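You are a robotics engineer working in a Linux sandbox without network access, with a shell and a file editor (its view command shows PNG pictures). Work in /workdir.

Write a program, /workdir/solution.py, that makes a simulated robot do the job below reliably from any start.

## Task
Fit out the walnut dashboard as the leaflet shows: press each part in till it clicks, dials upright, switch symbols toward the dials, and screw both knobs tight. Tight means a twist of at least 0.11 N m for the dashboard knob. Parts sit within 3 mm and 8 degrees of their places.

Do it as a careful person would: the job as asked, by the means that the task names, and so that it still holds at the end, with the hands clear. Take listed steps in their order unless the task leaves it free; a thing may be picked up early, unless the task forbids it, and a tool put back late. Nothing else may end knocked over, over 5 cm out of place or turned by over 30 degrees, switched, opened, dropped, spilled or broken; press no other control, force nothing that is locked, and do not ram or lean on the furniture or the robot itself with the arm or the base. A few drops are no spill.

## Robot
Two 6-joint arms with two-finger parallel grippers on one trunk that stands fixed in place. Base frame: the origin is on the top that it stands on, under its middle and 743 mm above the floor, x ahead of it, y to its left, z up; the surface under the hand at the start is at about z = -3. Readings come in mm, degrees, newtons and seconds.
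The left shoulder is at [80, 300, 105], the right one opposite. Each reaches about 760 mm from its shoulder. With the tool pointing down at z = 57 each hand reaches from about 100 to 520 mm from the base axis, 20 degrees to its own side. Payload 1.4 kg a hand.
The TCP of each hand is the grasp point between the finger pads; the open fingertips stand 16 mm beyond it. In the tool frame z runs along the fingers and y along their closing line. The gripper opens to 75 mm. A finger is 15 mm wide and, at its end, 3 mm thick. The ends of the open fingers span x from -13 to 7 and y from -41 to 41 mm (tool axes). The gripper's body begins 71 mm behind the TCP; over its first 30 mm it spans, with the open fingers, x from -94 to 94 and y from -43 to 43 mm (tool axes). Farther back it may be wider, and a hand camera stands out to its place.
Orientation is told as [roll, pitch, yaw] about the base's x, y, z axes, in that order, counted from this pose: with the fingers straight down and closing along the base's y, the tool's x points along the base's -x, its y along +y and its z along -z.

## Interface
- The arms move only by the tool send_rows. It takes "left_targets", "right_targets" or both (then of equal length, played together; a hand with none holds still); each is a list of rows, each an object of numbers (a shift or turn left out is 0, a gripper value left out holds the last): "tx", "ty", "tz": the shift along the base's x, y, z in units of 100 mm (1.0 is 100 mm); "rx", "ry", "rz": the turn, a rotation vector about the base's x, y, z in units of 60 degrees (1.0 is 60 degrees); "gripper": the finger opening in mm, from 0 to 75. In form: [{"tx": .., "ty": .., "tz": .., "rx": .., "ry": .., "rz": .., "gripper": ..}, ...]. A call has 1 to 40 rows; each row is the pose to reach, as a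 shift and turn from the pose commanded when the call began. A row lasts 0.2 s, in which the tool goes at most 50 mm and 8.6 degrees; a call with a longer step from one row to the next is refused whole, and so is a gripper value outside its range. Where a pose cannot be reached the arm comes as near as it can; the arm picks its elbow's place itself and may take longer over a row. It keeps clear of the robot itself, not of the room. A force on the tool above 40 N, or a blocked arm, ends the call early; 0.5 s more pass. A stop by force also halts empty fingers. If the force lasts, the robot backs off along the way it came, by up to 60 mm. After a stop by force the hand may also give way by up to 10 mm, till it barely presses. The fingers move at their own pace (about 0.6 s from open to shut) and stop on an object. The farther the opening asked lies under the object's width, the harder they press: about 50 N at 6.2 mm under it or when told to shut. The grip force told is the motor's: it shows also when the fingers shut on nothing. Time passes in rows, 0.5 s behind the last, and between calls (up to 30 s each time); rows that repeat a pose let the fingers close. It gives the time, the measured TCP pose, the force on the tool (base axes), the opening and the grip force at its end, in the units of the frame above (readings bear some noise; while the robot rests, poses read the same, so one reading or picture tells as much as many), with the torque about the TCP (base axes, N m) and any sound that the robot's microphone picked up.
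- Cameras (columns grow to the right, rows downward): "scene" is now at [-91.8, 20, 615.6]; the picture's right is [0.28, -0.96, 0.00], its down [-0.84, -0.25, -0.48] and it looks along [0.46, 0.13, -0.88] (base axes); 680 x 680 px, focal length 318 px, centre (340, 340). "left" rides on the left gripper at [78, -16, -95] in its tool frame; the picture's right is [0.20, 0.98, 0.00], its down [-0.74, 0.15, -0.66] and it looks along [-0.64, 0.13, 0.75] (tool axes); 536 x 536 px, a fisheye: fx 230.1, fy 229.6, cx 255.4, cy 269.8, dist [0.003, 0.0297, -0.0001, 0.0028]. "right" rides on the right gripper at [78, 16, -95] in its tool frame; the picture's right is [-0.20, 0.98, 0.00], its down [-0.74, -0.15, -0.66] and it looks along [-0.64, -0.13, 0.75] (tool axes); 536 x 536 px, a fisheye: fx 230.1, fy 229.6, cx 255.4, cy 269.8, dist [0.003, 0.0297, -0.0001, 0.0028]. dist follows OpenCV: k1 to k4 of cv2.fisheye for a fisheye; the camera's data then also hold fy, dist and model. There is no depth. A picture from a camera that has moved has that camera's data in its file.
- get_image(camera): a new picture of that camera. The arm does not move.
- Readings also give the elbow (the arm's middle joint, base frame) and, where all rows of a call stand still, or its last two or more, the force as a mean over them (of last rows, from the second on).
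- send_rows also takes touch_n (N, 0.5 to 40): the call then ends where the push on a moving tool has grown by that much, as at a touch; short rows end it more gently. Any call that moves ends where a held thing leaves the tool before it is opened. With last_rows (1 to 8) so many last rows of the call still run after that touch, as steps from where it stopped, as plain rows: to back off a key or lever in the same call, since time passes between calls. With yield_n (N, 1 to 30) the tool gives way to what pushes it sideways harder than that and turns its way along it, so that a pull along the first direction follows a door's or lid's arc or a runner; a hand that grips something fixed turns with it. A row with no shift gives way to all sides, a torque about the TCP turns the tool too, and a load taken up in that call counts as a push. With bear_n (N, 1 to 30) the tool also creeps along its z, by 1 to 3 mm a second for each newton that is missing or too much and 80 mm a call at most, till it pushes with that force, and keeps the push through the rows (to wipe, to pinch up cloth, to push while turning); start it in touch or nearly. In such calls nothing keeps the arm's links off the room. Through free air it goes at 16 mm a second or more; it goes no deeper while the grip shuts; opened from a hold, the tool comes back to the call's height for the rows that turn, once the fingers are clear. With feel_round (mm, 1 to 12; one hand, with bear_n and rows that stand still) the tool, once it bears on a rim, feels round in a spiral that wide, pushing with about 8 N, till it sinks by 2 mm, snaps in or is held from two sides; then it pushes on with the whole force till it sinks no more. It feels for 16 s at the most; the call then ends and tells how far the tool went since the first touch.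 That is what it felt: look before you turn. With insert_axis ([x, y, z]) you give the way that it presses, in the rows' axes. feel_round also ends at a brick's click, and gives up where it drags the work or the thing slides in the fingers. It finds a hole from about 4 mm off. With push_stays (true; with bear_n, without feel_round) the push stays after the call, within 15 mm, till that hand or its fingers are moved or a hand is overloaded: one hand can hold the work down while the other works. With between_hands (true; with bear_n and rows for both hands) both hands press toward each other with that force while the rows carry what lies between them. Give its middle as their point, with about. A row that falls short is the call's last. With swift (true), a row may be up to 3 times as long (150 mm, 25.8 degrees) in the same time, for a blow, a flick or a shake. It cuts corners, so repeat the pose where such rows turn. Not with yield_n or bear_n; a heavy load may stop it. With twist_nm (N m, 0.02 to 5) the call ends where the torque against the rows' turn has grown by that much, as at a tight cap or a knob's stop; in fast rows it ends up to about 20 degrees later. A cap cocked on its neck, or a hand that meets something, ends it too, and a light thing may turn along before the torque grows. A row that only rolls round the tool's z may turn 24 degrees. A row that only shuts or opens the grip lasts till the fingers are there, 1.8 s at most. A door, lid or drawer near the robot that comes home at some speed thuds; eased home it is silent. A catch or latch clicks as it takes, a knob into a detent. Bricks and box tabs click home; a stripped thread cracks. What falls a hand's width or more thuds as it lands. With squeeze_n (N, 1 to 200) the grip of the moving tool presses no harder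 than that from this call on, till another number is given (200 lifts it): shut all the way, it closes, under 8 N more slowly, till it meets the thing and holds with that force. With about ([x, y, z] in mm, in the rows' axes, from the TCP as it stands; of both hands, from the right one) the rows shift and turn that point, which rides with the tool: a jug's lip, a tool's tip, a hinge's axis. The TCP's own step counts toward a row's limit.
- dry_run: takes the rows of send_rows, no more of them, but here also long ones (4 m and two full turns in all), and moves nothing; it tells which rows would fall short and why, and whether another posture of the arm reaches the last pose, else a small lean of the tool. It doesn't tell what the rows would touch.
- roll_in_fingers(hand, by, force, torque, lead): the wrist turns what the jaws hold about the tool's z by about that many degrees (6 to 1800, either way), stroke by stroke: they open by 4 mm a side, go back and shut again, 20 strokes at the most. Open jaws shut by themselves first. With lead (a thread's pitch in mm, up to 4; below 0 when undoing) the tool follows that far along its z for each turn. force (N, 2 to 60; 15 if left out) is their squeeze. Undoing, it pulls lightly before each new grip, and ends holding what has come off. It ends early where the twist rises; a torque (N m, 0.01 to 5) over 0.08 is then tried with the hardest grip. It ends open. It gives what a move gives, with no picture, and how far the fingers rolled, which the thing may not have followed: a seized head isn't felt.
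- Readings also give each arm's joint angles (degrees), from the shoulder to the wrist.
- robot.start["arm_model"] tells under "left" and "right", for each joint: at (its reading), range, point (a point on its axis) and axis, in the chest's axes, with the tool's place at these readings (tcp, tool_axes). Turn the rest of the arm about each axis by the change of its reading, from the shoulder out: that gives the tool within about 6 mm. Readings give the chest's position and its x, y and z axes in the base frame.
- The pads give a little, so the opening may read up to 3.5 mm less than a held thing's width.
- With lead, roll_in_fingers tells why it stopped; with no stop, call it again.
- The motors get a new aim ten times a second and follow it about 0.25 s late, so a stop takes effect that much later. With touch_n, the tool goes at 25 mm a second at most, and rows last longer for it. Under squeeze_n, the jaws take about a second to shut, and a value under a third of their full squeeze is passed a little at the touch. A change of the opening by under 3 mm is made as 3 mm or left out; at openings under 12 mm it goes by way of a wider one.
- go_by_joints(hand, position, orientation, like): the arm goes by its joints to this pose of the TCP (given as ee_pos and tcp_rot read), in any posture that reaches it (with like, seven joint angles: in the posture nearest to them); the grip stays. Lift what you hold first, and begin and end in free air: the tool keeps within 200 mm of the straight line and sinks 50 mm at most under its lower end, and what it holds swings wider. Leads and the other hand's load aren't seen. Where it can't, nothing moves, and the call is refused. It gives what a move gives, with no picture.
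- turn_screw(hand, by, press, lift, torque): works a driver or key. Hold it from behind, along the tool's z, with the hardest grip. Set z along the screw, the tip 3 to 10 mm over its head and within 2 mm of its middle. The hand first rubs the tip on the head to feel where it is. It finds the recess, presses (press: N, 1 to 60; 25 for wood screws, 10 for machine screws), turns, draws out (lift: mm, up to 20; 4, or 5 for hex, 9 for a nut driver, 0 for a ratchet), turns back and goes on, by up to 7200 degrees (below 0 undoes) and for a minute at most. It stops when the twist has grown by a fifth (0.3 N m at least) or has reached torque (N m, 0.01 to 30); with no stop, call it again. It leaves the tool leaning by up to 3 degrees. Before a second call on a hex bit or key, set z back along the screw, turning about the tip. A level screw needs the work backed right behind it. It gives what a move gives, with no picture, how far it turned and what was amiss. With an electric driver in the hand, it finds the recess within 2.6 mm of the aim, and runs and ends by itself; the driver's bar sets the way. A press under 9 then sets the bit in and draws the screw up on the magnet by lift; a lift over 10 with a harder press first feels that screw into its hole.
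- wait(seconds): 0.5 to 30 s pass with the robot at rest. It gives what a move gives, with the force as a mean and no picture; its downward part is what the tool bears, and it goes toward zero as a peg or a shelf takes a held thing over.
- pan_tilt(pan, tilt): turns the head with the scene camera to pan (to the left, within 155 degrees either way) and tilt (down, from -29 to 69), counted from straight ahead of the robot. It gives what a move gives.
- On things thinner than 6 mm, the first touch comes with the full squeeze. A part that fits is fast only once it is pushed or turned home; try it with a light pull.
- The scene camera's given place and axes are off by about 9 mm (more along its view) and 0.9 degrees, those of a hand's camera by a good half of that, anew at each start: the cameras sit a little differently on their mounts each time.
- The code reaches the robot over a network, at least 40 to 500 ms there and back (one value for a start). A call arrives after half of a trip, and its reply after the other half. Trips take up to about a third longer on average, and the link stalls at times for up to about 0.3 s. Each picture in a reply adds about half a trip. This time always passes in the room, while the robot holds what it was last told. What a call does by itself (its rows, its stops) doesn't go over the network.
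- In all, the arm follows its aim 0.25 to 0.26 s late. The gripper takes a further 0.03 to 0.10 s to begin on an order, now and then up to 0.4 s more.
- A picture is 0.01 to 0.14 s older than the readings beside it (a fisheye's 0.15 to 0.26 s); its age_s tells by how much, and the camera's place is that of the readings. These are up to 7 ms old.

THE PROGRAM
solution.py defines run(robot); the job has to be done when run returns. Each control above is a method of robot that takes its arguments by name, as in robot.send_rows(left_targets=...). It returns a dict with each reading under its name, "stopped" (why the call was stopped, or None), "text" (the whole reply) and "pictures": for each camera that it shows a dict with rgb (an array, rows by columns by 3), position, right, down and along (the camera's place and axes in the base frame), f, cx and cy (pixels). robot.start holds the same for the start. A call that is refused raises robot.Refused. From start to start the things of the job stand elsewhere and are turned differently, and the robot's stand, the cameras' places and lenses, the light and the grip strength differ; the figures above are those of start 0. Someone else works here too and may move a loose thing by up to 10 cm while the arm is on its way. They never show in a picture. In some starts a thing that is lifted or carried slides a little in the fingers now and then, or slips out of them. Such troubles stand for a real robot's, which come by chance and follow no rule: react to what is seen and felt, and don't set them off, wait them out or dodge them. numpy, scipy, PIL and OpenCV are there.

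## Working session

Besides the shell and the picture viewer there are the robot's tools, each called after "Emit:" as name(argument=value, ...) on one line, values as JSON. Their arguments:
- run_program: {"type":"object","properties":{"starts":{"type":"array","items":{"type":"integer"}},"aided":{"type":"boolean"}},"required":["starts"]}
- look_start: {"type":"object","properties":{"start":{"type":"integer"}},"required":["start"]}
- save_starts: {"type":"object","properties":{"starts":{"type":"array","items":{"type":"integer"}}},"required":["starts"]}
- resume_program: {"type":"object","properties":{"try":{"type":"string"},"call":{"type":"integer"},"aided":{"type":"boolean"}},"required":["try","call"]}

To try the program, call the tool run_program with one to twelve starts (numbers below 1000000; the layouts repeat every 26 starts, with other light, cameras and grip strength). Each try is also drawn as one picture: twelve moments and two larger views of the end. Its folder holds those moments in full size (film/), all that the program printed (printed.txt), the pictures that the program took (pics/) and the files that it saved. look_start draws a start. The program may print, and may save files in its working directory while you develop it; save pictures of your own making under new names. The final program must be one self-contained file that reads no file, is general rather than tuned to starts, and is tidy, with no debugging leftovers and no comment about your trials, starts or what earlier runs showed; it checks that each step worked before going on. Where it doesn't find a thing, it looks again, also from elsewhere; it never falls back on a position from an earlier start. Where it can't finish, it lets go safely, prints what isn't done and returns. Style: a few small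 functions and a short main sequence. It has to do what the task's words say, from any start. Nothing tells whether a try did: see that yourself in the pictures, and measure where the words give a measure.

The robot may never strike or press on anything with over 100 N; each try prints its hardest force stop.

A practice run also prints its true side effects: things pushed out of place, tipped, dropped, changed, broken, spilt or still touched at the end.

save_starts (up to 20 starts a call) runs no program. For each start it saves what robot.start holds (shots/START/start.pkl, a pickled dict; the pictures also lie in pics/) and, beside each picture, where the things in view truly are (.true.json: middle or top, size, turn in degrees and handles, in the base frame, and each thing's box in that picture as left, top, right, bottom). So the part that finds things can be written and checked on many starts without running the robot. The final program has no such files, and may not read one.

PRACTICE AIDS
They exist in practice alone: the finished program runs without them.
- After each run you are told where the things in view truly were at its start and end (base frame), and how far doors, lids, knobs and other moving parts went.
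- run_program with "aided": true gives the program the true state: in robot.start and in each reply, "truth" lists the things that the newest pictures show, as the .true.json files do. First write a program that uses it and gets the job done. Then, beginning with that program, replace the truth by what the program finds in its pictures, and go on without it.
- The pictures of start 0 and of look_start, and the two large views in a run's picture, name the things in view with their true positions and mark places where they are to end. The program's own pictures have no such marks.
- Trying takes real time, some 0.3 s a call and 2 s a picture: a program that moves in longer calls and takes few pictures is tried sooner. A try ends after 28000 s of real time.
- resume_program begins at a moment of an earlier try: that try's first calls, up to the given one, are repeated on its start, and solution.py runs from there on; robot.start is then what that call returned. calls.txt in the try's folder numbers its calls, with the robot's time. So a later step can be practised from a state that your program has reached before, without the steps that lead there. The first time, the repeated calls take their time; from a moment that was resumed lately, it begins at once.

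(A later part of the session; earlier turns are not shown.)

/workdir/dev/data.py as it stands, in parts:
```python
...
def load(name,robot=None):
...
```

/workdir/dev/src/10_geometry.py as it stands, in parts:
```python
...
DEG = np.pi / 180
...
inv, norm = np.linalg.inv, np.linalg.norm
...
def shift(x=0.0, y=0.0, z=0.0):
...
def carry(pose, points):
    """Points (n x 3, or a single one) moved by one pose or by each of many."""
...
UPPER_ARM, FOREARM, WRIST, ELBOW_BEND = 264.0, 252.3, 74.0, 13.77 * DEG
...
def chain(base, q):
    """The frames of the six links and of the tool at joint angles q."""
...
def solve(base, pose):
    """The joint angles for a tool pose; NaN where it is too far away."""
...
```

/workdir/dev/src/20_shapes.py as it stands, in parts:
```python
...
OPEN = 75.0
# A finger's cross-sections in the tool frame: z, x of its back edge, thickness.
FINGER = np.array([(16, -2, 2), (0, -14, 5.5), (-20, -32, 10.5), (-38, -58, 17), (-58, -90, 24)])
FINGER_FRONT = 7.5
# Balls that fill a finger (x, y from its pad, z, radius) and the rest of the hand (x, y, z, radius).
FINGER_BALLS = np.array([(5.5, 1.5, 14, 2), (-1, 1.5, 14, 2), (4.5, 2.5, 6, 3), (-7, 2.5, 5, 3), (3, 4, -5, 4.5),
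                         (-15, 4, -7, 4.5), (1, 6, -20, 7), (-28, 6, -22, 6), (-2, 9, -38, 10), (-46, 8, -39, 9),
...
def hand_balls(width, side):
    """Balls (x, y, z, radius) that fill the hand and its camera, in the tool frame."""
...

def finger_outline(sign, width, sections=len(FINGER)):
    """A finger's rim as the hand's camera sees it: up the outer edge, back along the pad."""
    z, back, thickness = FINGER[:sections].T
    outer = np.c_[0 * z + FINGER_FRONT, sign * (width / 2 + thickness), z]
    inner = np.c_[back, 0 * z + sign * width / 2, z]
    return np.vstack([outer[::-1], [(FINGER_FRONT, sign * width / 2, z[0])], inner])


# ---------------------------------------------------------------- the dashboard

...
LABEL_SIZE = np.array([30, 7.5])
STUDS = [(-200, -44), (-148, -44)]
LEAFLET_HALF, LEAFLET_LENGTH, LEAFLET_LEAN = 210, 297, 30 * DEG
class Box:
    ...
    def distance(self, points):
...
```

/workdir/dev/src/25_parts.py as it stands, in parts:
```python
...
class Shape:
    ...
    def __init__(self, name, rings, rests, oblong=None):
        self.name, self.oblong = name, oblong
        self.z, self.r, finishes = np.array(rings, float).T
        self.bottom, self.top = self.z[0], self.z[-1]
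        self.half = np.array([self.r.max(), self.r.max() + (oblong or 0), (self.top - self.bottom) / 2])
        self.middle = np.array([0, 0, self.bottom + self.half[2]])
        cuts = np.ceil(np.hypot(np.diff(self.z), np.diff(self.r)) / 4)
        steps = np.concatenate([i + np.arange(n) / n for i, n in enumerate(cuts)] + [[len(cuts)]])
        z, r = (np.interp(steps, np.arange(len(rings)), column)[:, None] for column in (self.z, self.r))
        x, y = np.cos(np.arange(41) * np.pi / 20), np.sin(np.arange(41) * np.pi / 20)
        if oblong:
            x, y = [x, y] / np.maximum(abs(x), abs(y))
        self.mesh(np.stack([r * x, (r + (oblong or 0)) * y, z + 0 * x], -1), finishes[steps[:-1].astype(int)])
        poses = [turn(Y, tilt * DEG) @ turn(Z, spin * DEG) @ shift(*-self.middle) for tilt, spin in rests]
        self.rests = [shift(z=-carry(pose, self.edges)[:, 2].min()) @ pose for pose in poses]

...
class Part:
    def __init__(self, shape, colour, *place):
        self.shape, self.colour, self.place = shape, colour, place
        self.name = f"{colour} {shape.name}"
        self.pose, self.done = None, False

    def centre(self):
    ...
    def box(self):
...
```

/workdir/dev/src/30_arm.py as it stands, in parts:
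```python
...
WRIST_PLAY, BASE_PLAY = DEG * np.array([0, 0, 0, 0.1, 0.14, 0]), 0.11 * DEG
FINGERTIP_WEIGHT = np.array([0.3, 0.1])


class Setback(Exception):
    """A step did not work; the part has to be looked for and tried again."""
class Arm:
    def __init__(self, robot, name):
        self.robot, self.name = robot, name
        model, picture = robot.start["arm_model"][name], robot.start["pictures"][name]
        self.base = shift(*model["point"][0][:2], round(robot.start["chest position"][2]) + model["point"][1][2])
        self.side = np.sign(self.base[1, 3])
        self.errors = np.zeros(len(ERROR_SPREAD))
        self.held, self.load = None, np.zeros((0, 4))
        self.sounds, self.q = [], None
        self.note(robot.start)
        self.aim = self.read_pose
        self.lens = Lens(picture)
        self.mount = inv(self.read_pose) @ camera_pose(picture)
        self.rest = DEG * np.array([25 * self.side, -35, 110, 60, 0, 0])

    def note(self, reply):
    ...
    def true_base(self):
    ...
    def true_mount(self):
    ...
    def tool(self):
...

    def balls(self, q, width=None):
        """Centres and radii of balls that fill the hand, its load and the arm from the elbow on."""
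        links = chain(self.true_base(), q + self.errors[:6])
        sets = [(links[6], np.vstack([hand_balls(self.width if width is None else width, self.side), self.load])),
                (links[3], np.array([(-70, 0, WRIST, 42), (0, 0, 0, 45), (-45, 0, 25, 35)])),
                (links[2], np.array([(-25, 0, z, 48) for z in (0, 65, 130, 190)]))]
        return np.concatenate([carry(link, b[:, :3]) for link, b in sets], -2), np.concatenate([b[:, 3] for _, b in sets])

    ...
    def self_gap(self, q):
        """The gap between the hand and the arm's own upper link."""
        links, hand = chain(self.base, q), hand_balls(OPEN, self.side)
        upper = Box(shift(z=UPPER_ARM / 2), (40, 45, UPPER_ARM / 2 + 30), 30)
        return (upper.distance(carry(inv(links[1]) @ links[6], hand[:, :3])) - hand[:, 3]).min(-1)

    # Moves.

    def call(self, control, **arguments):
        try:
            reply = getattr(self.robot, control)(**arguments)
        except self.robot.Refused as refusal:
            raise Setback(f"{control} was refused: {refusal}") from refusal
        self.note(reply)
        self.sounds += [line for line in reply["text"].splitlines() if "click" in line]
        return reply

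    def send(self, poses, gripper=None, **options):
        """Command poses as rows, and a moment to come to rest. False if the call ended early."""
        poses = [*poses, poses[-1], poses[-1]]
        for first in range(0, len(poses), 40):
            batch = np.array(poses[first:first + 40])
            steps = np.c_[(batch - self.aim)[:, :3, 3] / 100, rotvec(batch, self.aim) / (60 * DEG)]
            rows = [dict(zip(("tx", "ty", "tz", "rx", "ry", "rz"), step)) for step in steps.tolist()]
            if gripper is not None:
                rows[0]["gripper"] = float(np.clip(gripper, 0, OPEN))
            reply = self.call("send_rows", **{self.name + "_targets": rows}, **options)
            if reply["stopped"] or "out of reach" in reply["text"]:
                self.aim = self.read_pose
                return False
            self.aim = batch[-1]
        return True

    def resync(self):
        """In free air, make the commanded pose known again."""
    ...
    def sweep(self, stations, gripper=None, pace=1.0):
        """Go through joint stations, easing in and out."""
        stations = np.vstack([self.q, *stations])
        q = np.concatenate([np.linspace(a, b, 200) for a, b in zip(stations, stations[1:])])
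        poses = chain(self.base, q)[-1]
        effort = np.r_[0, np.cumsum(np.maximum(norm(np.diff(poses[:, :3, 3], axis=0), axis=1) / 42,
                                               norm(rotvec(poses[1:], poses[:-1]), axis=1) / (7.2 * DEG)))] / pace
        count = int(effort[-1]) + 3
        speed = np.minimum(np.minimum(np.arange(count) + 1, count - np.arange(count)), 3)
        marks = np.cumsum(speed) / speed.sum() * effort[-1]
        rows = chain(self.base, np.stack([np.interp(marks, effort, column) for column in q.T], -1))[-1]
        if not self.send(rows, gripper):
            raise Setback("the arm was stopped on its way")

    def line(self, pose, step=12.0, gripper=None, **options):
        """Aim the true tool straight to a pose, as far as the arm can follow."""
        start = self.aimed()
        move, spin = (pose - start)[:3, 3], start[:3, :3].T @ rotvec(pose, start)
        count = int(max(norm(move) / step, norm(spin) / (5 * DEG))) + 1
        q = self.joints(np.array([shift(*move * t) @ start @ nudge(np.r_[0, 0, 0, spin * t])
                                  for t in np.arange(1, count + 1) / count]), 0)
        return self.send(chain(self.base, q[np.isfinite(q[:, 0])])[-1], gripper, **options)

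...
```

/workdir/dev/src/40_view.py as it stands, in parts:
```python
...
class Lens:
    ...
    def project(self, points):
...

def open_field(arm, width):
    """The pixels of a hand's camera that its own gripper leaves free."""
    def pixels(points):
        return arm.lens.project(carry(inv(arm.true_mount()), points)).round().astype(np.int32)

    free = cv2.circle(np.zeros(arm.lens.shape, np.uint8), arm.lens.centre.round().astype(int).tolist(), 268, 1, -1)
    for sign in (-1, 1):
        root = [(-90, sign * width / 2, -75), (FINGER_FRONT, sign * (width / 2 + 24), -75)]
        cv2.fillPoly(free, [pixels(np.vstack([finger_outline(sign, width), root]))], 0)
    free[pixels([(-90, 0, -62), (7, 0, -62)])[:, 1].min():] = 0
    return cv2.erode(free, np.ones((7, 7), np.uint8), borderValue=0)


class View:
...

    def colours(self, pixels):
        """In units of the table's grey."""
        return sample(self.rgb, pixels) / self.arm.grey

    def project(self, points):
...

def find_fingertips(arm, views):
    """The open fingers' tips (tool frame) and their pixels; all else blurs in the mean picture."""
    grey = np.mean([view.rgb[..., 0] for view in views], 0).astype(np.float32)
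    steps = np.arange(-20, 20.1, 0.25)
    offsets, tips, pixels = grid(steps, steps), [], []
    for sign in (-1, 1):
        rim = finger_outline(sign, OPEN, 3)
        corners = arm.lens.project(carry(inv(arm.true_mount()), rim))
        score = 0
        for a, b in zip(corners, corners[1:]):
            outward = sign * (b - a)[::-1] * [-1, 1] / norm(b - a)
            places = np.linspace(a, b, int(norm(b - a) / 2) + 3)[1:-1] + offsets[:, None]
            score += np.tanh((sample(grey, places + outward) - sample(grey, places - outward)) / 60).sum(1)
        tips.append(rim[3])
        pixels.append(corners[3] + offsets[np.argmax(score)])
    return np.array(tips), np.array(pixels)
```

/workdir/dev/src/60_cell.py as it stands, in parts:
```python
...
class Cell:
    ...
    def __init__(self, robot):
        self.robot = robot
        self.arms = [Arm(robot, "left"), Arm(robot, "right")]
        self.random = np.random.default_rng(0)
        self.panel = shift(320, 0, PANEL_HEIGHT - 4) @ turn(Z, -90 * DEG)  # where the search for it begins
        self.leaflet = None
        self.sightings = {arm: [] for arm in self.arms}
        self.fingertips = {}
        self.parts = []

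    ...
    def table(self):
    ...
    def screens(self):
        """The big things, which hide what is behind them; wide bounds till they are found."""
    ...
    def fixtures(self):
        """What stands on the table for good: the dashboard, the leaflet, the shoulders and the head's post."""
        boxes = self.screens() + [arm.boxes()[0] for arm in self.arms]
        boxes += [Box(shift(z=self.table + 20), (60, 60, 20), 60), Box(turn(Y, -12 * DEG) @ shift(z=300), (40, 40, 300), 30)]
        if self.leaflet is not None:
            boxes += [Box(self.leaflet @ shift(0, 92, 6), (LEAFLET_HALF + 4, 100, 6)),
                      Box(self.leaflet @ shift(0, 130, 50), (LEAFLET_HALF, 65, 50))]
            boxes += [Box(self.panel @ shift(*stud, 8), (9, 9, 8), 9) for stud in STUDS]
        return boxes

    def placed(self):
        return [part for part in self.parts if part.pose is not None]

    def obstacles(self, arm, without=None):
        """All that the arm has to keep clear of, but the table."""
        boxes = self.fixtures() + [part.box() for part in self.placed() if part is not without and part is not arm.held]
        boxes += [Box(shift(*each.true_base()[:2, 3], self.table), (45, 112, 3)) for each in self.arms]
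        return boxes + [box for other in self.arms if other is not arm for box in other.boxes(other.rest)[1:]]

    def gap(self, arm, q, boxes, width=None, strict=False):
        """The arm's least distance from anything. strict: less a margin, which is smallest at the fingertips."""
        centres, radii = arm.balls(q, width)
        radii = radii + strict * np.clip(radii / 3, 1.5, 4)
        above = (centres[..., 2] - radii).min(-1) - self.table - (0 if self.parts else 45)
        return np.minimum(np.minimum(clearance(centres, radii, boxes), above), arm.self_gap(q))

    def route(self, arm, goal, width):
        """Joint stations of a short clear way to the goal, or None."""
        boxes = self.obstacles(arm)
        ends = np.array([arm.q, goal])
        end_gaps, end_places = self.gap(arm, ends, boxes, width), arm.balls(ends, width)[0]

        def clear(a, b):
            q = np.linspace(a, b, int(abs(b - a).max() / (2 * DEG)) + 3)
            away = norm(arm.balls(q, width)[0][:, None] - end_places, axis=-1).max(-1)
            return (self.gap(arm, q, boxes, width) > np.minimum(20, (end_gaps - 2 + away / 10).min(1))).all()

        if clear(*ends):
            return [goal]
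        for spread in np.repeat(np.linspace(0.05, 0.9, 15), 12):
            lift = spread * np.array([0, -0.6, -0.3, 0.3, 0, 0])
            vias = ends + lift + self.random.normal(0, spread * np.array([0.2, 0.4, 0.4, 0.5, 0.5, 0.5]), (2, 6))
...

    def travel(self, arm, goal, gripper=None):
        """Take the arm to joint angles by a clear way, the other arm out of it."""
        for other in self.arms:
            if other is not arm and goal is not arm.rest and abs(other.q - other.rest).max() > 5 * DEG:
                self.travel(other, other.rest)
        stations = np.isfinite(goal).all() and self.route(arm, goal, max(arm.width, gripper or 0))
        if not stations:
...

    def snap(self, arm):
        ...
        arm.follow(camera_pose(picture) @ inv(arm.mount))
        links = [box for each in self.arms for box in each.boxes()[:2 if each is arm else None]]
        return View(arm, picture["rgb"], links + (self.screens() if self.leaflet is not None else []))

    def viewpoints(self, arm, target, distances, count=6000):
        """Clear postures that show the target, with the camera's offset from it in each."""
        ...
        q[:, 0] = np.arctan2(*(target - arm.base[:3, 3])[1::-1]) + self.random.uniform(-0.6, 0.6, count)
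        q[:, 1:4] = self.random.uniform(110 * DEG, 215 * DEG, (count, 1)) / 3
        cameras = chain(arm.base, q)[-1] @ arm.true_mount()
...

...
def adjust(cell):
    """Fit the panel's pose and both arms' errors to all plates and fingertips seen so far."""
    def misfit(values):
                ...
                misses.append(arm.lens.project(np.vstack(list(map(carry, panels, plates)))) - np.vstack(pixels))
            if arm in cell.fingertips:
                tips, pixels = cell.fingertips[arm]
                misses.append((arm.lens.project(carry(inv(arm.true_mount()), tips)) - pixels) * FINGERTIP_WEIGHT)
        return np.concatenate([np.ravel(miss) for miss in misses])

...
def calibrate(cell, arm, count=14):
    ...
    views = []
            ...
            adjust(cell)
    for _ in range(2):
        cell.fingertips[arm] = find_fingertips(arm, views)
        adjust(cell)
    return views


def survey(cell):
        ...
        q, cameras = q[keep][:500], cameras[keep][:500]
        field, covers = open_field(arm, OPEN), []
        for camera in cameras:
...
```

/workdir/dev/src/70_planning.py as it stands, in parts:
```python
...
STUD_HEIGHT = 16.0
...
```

```bash
cd /workdir/dev; cp -r src src_old1; python - <<'E'
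import re
def sub(f,a,b,n=1):
    s=open('src/'+f).read(); assert s.count(a)>=1,(f,a); open('src/'+f,'w').write(s.replace(a,b) if n==0 else s.replace(a,b,n))
def cut(f,a,b=None):
    s=open('src/'+f).read(); i=s.index(a); j=s.index(b,i) if b else len(s); open('src/'+f,'w').write(s[:i]+s[j:])
# fingers
sub('20_shapes.py','[(16, -2, 2), (0, -14, 5.5), (-20, -32, 10.5), (-38, -58, 17), (-58, -90, 24)]','[(16, -4, 2), (0, -16, 5.5), (-20, -34, 10.5), (-38, -59, 17), (-58, -91, 24)]')
sub('20_shapes.py','FINGER_FRONT = 7.5','FINGER_FRONT = 7.0')
sub('20_shapes.py','(5.5, 1.5, 14, 2), (-1, 1.5, 14, 2), (4.5, 2.5, 6, 3), (-7, 2.5, 5, 3)','(4.5, 1.5, 14, 2), (-2, 1.5, 14, 2), (4, 2.5, 6, 3), (-8, 2.5, 5, 3)')
s=open('src/20_shapes.py').read(); i=s.index('def finger_outline'); j=s.index('# ---------------------------------------------------------------- the dashboard')
open('src/20_shapes.py','w').write(s[:i]+'''def finger_pieces(width):
    """The corners of convex pieces that make up both fingers."""
    return [np.array([(x, sign * (width / 2 + y), z) for z, back, thickness in pair
                      for x, y in ((back, 0), (FINGER_FRONT, 0), (FINGER_FRONT, thickness), (back, thickness))])
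            for sign in (-1, 1) for pair in zip(FINGER, FINGER[1:])]


'''+s[j:])
sub('20_shapes.py','(-58, -91, 24)]','(-58, -91, 24), (-75, -91, 24)]')
sub('20_shapes.py','STUDS = [(-200, -44), (-148, -44)]','STUDS, STUD_HEIGHT = [(-200, -44), (-148, -44)], 16.0')
# view
cut('40_view.py','def find_fingertips')
s=open('src/40_view.py').read(); i=s.index('def open_field'); j=s.index('    def colours')
open('src/40_view.py','w').write(s[:i]+'''def open_field(lens, hands):
    """The pixels that grippers leave free; each is given as its pose before the camera and its opening."""
    free = cv2.circle(np.zeros(lens.shape, np.uint8), lens.centre.round().astype(int).tolist(), 268, 1, -1)
    for pose, width in hands:
        for piece in finger_pieces(width):
            cv2.fillConvexPoly(free, cv2.convexHull(lens.project(carry(pose, piece)).round().astype(np.int32)), 0)
    free[int(lens.project(carry(hands[0][0], [(-90, 0, -62), (7, 0, -62)]))[:, 1].min()):] = 0
    return cv2.erode(free, np.ones((7, 7), np.uint8), borderValue=0)


class View:
    """A picture from a hand's camera, with the camera's pose and what stands in its way."""

    def __init__(self, arm, rgb, screens, hands):
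        self.arm, self.rgb, self.screens, self.q = arm, rgb, screens, arm.q
        self.place()
        self.field = open_field(arm.lens, [(inv(self.camera) @ hand.tool(), hand.width) for hand in hands])

    def place(self, correction=np.eye(4)):
        self.tool = correction @ self.arm.links(self.q)[-1]
        self.camera = self.tool @ self.arm.true_mount()

'''+s[j:])
# arm
sub('30_arm.py','FINGERTIP_WEIGHT = np.array([0.3, 0.1])\n','')
sub('30_arm.py','''        self.held, self.load = None, np.zeros((0, 4))
        self.sounds, self.q = [], None
        self.note(robot.start)
        self.aim = self.read_pose
''','''        self.held, self.hold = None, None
        self.clicks, self.q = 0, None
        self.note(robot.start)
        self.aim, self.aim_known = self.read_pose, False
''')
sub('30_arm.py','''    def balls(self, q, width=None):
        """Centres and radii of balls that fill the hand, its load and the arm from the elbow on."""
        links = chain(self.true_base(), q + self.errors[:6])
        sets = [(links[6], np.vstack([hand_balls(self.width if width is None else width, self.side), self.load])),
                (links[3], np.array([(-70, 0, WRIST, 42), (0, 0, 0, 45), (-45, 0, 25, 35)])),
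                (links[2], np.array([(-25, 0, z, 48) for z in (0, 65, 130, 190)]))]
''','''    def balls(self, q, width, laden=True):
        """Centres and radii of balls that fill the hand, its load and the arm from the elbow on."""
        links = self.links(q)
        sets = [(links[6], hand_balls(width, self.side)),
                (links[3], np.array([(-70, 0, WRIST, 42), (0, 0, 0, 45), (-45, 0, 25, 35)])),
                (links[2], np.array([(-25, 0, z, 48) for z in (0, 65, 130, 190)]))]
        if laden and self.held:
            sets.append((links[6] @ self.hold, self.held.shape.balls))
''')
sub('30_arm.py','''        """The gap between the hand and the arm's own upper link."""
''','''        """The hand's gap to the arm's upper link, or the wrist's to the zone over the shoulder where it loses its way."""
''')
sub('30_arm.py','''        return (upper.distance(carry(inv(links[1]) @ links[6], hand[:, :3])) - hand[:, 3]).min(-1)
''','''        gap = (upper.distance(carry(inv(links[1]) @ links[6], hand[:, :3])) - hand[:, 3]).min(-1)
        return np.minimum(gap, (inv(links[0]) @ links[4])[..., 0, 3] - 70)
''')
sub('30_arm.py','''        self.sounds += [line for line in reply["text"].splitlines() if "click" in line]
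        return reply
''','''        self.clicks += "snap" in reply["text"] or "click" in reply["text"]
        if control != "send_rows" or reply["stopped"] or "out of reach" in reply["text"]:
            self.aim, self.aim_known = self.read_pose, False
            return False
        return True
''')
sub('30_arm.py','''    def call(self, control, **arguments):
''','''    def call(self, control, **arguments):
        """Run one of the robot's controls. False if the hand is not aimed where rows told it to go."""
''')
sub('30_arm.py','''            reply = self.call("send_rows", **{self.name + "_targets": rows}, **options)
            if reply["stopped"] or "out of reach" in reply["text"]:
                self.aim = self.read_pose
                return False
            self.aim = batch[-1]
        return True
''','''            arrived = self.call("send_rows", **{self.name + "_targets": rows}, **options)
            if arrived:
                self.aim = batch[-1]
            if self.held and self.width < 6:
                raise Setback("it slipped out of the fingers")
            if not arrived:
                return False
        return True
''')
sub('30_arm.py','''        self.aim = self.read_pose
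        self.call("go_by_joints", hand=self.name, position=self.reply[self.name + "_ee_pos"],
                  orientation=self.reply[self.name + "_tcp_rot"])
''','''        aim = self.read_pose
        self.call("go_by_joints", hand=self.name, position=self.reply[self.name + "_ee_pos"],
                  orientation=self.reply[self.name + "_tcp_rot"])
        self.aim, self.aim_known = aim, True
''')
sub('30_arm.py','''        stations = np.vstack([self.q, *stations])
''','''        if not self.aim_known:
            self.resync()
        stations = np.vstack([solve(self.base, self.aim), *stations])
''')
sub('30_arm.py','''        return self.send(chain(self.base, q[np.isfinite(q[:, 0])])[-1], gripper, **options)''','''        return self.send([*chain(self.base, q[np.isfinite(q[:, 0])])[-1]] or [self.aim], gripper, **options)''')
sub('25_parts.py','''        cuts = np.ceil''','''        radius = norm(self.half[:2]) if oblong else self.half[0] + 2
        self.balls = np.array([(0, 0, self.bottom + radius / 2, radius), (0, 0, self.top - radius / 2, radius)])
        cuts = np.ceil''')
sub('25_parts.py','''        self.pose, self.done = None, False
''','''        self.pose, self.decoys = None, []  # decoys: places where it was looked for in vain
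        self.entered = self.done = False
''')
# cell
sub('60_cell.py','        self.fingertips = {}\n','')
cut('60_cell.py','            if arm in cell.fingertips:','        return np.concatenate([np.ravel')
sub('60_cell.py','''    for _ in range(2):
        cell.fingertips[arm] = find_fingertips(arm, views)
        adjust(cell)
    return views
''','')
sub('60_cell.py','shift(*stud, 8), (9, 9, 8), 9)','shift(*stud, 0), (9, 9, STUD_HEIGHT), 9)')
sub('60_cell.py','''    def obstacles(self, arm, without=None):
        """All that the arm has to keep clear of, but the table."""
        boxes = self.fixtures() + [part.box() for part in self.placed() if part is not without and part is not arm.held]
''','''    def other(self, arm):
        return self.arms[arm is self.arms[0]]

    def part_boxes(self, without=None):
        return [part.box() for part in self.placed() if part is not without]

    def obstacles(self, arm, without=None, now=False):
        """All that the arm has to keep clear of, but the table; now, or once an idle other arm is at rest."""
        other, boxes = self.other(arm), self.fixtures() + self.part_boxes(without)
''')
sub('60_cell.py','''        return boxes + [box for other in self.arms if other is not arm for box in other.boxes(other.rest)[1:]]''','''        return boxes + other.boxes(other.q if now or other.held else other.rest)[1:]''')
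sub('60_cell.py','''    def gap(self, arm, q, boxes, width=None, strict=False):
        """The arm's least distance from anything. strict: less a margin, which is smallest at the fingertips."""
        centres, radii = arm.balls(q, width)
''','''    def gap(self, arm, q, boxes, width, strict=False):
        """The arm's least distance from anything. strict: the bare arm's, less a margin that shrinks to the fingertips."""
        centres, radii = arm.balls(q, width, not strict)
''')
sub('60_cell.py','        boxes = self.obstacles(arm)\n        ends','        boxes = self.obstacles(arm, now=True)\n        ends')
sub('60_cell.py','''        """Take the arm to joint angles by a clear way, the other arm out of it."""
        for other in self.arms:
            if other is not arm and goal is not arm.rest and abs(other.q - other.rest).max() > 5 * DEG:
                self.travel(other, other.rest)
''','''        """Take the arm to joint angles by a clear way, an idle other arm out of it."""
        other = self.other(arm)
        if goal is not arm.rest and not other.held and abs(other.q - other.rest).max() > 5 * DEG:
            self.travel(other, other.rest)
''')
sub('60_cell.py','''        links = [box for each in self.arms for box in each.boxes()[:2 if each is arm else None]]
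        return View(arm, picture["rgb"], links + (self.screens() if self.leaflet is not None else []))
''','''        other = self.other(arm)
        links = arm.boxes()[:2] + other.boxes()[:3 if other.held else 4]
        return View(arm, picture["rgb"], links + (self.screens() if self.leaflet is not None else []),
                    [arm, other] if other.held else [arm])
''')
sub('60_cell.py','def viewpoints(self, arm, target, distances, count=6000)','def viewpoints(self, arm, target, distances, least_pitch=110 * DEG, count=6000)')
sub('60_cell.py','uniform(110 * DEG, 215','uniform(least_pitch, 215')
sub('60_cell.py','field, covers = open_field(arm, OPEN), []','field, covers = open_field(arm.lens, [(inv(arm.true_mount()), OPEN)]), []')
sub('60_cell.py','''        return [part for part in self.parts if part.pose is not None]''','''        return [part for part in self.parts if part.pose is not None and all(part is not arm.held for arm in self.arms)]''')
E
grep -n "knob\|stud" -i ../shots/5/pics/*scene.true.json | head; python - <<'E'
import json,glob
for f in glob.glob('/workdir/shots/5/pics/*scene.true.json'):
    d=json.load(open(f)); d=d if isinstance(d,list) else d.get('things',d)
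    for t in d: print({k:v for k,v in t.items() if k!='box'})
E
```

```text
1:{"time_s": 0.0, "things": [{"name": "oil dial gauge", "centre": [130.0, 42.0, 20.0], "size": [58.0, 58.0, 44.0], "yaw": 60.0, "tilt": 0, "foot_top_z": [-2.0, 42.0], "box": [277, 379, 311, 416]}, {"name": "water dial gauge", "centre": [283.0, 306.0, 20.0], "size": [58.0, 58.0, 44.0], "yaw": 33.0, "tilt": 0, "foot_top_z": [-2.0, 42.0], "box": [133, 323, 172, 358]}, {"name": "fuel dial gauge", "centre": [417.0, 265.0, 20.0], "size": [58.0, 58.0, 44.0], "yaw": 86.0, "tilt": 0, "foot_top_z": [-2.0, 42.0], "box": [163, 268, 197, 301]}, {"name": "amps dial gauge", "centre": [472.0, 15.0, 20.0], "size": [58.0, 58.0, 44.0], "yaw": 79.0, "tilt": 0, "foot_top_z": [-2.0, 42.0], "box": [281, 237, 308, 256]}, {"name": "air vent", "centre": [182.0, 211.0, 20.0], "size": [58.0, 58.0, 44.0], "yaw": 103.0, "tilt": 0, "foot_top_z": [-2.0, 42.0], "box": [180, 365, 219, 401]}, {"name": "air vent", "centre": [342.0, 406.0, 20.0], "size": [58.0, 58.0, 44.0], "yaw": 40.0, "tilt": 0, "foot_top_z": [-2.0, 42.0], "box": [85, 304, 126, 338]}, {"name": "lights switch", "centre": [287.0, -432.0, 10.0], "size": [25.0, 34.0, 38.0], "yaw": -22.0, "tilt": 84, "foot_top_z": [-4.0, 25.0], "box": [502, 290, 524, 310]}, {"name": "wipers switch", "centre": [175.0, -331.0, 10.0], "size": [25.0, 34.0, 38.0], "yaw": -69.0, "tilt": 84, "foot_top_z": [-4.0, 25.0], "box": [471, 342, 498, 365]}, {"name": "hazard switch", "centre": [313.0, -543.0, 10.0], "size": [25.0, 34.0, 38.0], "yaw": 175.0, "tilt": 84, "foot_top_z": [-4.0, 25.0], "box": [545, 275, 568, 295]}, {"name": "fan switch", "centre": [567.0, -343.0, 10.0], "size": [25.0, 34.0, 38.0], "yaw": -154.0, "tilt": 84, "foot_top_z": [-4.0, 25.0], "box": [427, 203, 447, 223]}, {"name":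 "fog switch", "centre": [122.0, -449.0, 10.0], "size": [25.0, 34.0, 38.0], "yaw": -75.0, "tilt": 84, "foot_top_z": [-4.0, 25.0]}, {"name": "green warning lamp", "centre": [565.0, -416.0, 8.0], "size": [19.0, 19.0, 36.0], "yaw": -125.0, "tilt": 90, "foot_top_z": [-2.0, 17.0], "box": [457, 206, 473, 216]}, {"name": "red warning lamp", "centre": [392.0, -584.0, 8.0], "size": [19.0, 19.0, 36.0], "yaw": 93.0, "tilt": 90, "foot_top_z": [-2.0, 17.0], "box": [550, 252, 568, 260]}, {"name": "blue warning lamp", "centre": [447.0, -575.0, 8.0], "size": [19.0, 19.0, 36.0], "yaw": -172.0, "tilt": 90, "foot_top_z": [-2.0, 17.0], "box": [538, 232, 551, 246]}, {"name": "cigar lighter", "centre": [138.0, -530.0, 11.0], "size": [27.0, 27.0, 42.0], "yaw": -34.0, "tilt": 83, "foot_top_z": [-5.0, 27.0], "box": [582, 354, 599, 369]}, {"name": "dashboard knob", "centre": [178.0, -430.0, 11.0], "size": [28.0, 28.0, 26.0], "yaw": -95.0, "tilt": 0, "foot_top_z": [-2.0, 24.0], "box": [525, 336, 542, 351]}]}
{'name': 'oil dial gauge', 'centre': [130.0, 42.0, 20.0], 'size': [58.0, 58.0, 44.0], 'yaw': 60.0, 'tilt': 0, 'foot_top_z': [-2.0, 42.0]}
{'name': 'water dial gauge', 'centre': [283.0, 306.0, 20.0], 'size': [58.0, 58.0, 44.0], 'yaw': 33.0, 'tilt': 0, 'foot_top_z': [-2.0, 42.0]}
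{'name': 'fuel dial gauge', 'centre': [417.0, 265.0, 20.0], 'size': [58.0, 58.0, 44.0], 'yaw': 86.0, 'tilt': 0, 'foot_top_z': [-2.0, 42.0]}
{'name': 'amps dial gauge', 'centre': [472.0, 15.0, 20.0], 'size': [58.0, 58.0, 44.0], 'yaw': 79.0, 'tilt': 0, 'foot_top_z': [-2.0, 42.0]}
{'name': 'air vent', 'centre': [182.0, 211.0, 20.0], 'size': [58.0, 58.0, 44.0], 'yaw': 103.0, 'tilt': 0, 'foot_top_z': [-2.0, 42.0]}
{'name': 'air vent', 'centre': [342.0, 406.0, 20.0], 'size': [58.0, 58.0, 44.0], 'yaw': 40.0, 'tilt': 0, 'foot_top_z': [-2.0, 42.0]}
{'name': 'lights switch', 'centre': [287.0, -432.0, 10.0], 'size': [25.0, 34.0, 38.0], 'yaw': -22.0, 'tilt': 84, 'foot_top_z': [-4.0, 25.0]}
{'name': 'wipers switch', 'centre': [175.0, -331.0, 10.0], 'size': [25.0, 34.0, 38.0], 'yaw': -69.0, 'tilt': 84, 'foot_top_z': [-4.0, 25.0]}
{'name': 'hazard switch', 'centre': [313.0, -543.0, 10.0], 'size': [25.0, 34.0, 38.0], 'yaw': 175.0, 'tilt': 84, 'foot_top_z': [-4.0, 25.0]}
{'name': 'fan switch', 'centre': [567.0, -343.0, 10.0], 'size': [25.0, 34.0, 38.0], 'yaw': -154.0, 'tilt': 84, 'foot_top_z': [-4.0, 25.0]}
{'name': 'fog switch', 'centre': [122.0, -449.0, 10.0], 'size': [25.0, 34.0, 38.0], 'yaw': -75.0, 'tilt': 84, 'foot_top_z': [-4.0, 25.0]}
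{'name': 'green warning lamp', 'centre': [565.0, -416.0, 8.0], 'size': [19.0, 19.0, 36.0], 'yaw': -125.0, 'tilt': 90, 'foot_top_z': [-2.0, 17.0]}
{'name': 'red warning lamp', 'centre': [392.0, -584.0, 8.0], 'size': [19.0, 19.0, 36.0], 'yaw': 93.0, 'tilt': 90, 'foot_top_z': [-2.0, 17.0]}
{'name': 'blue warning lamp', 'centre': [447.0, -575.0, 8.0], 'size': [19.0, 19.0, 36.0], 'yaw': -172.0, 'tilt': 90, 'foot_top_z': [-2.0, 17.0]}
{'name': 'cigar lighter', 'centre': [138.0, -530.0, 11.0], 'size': [27.0, 27.0, 42.0], 'yaw': -34.0, 'tilt': 83, 'foot_top_z': [-5.0, 27.0]}
{'name': 'dashboard knob', 'centre': [178.0, -430.0, 11.0], 'size': [28.0, 28.0, 26.0], 'yaw': -95.0, 'tilt': 0, 'foot_top_z': [-2.0, 24.0]}
```

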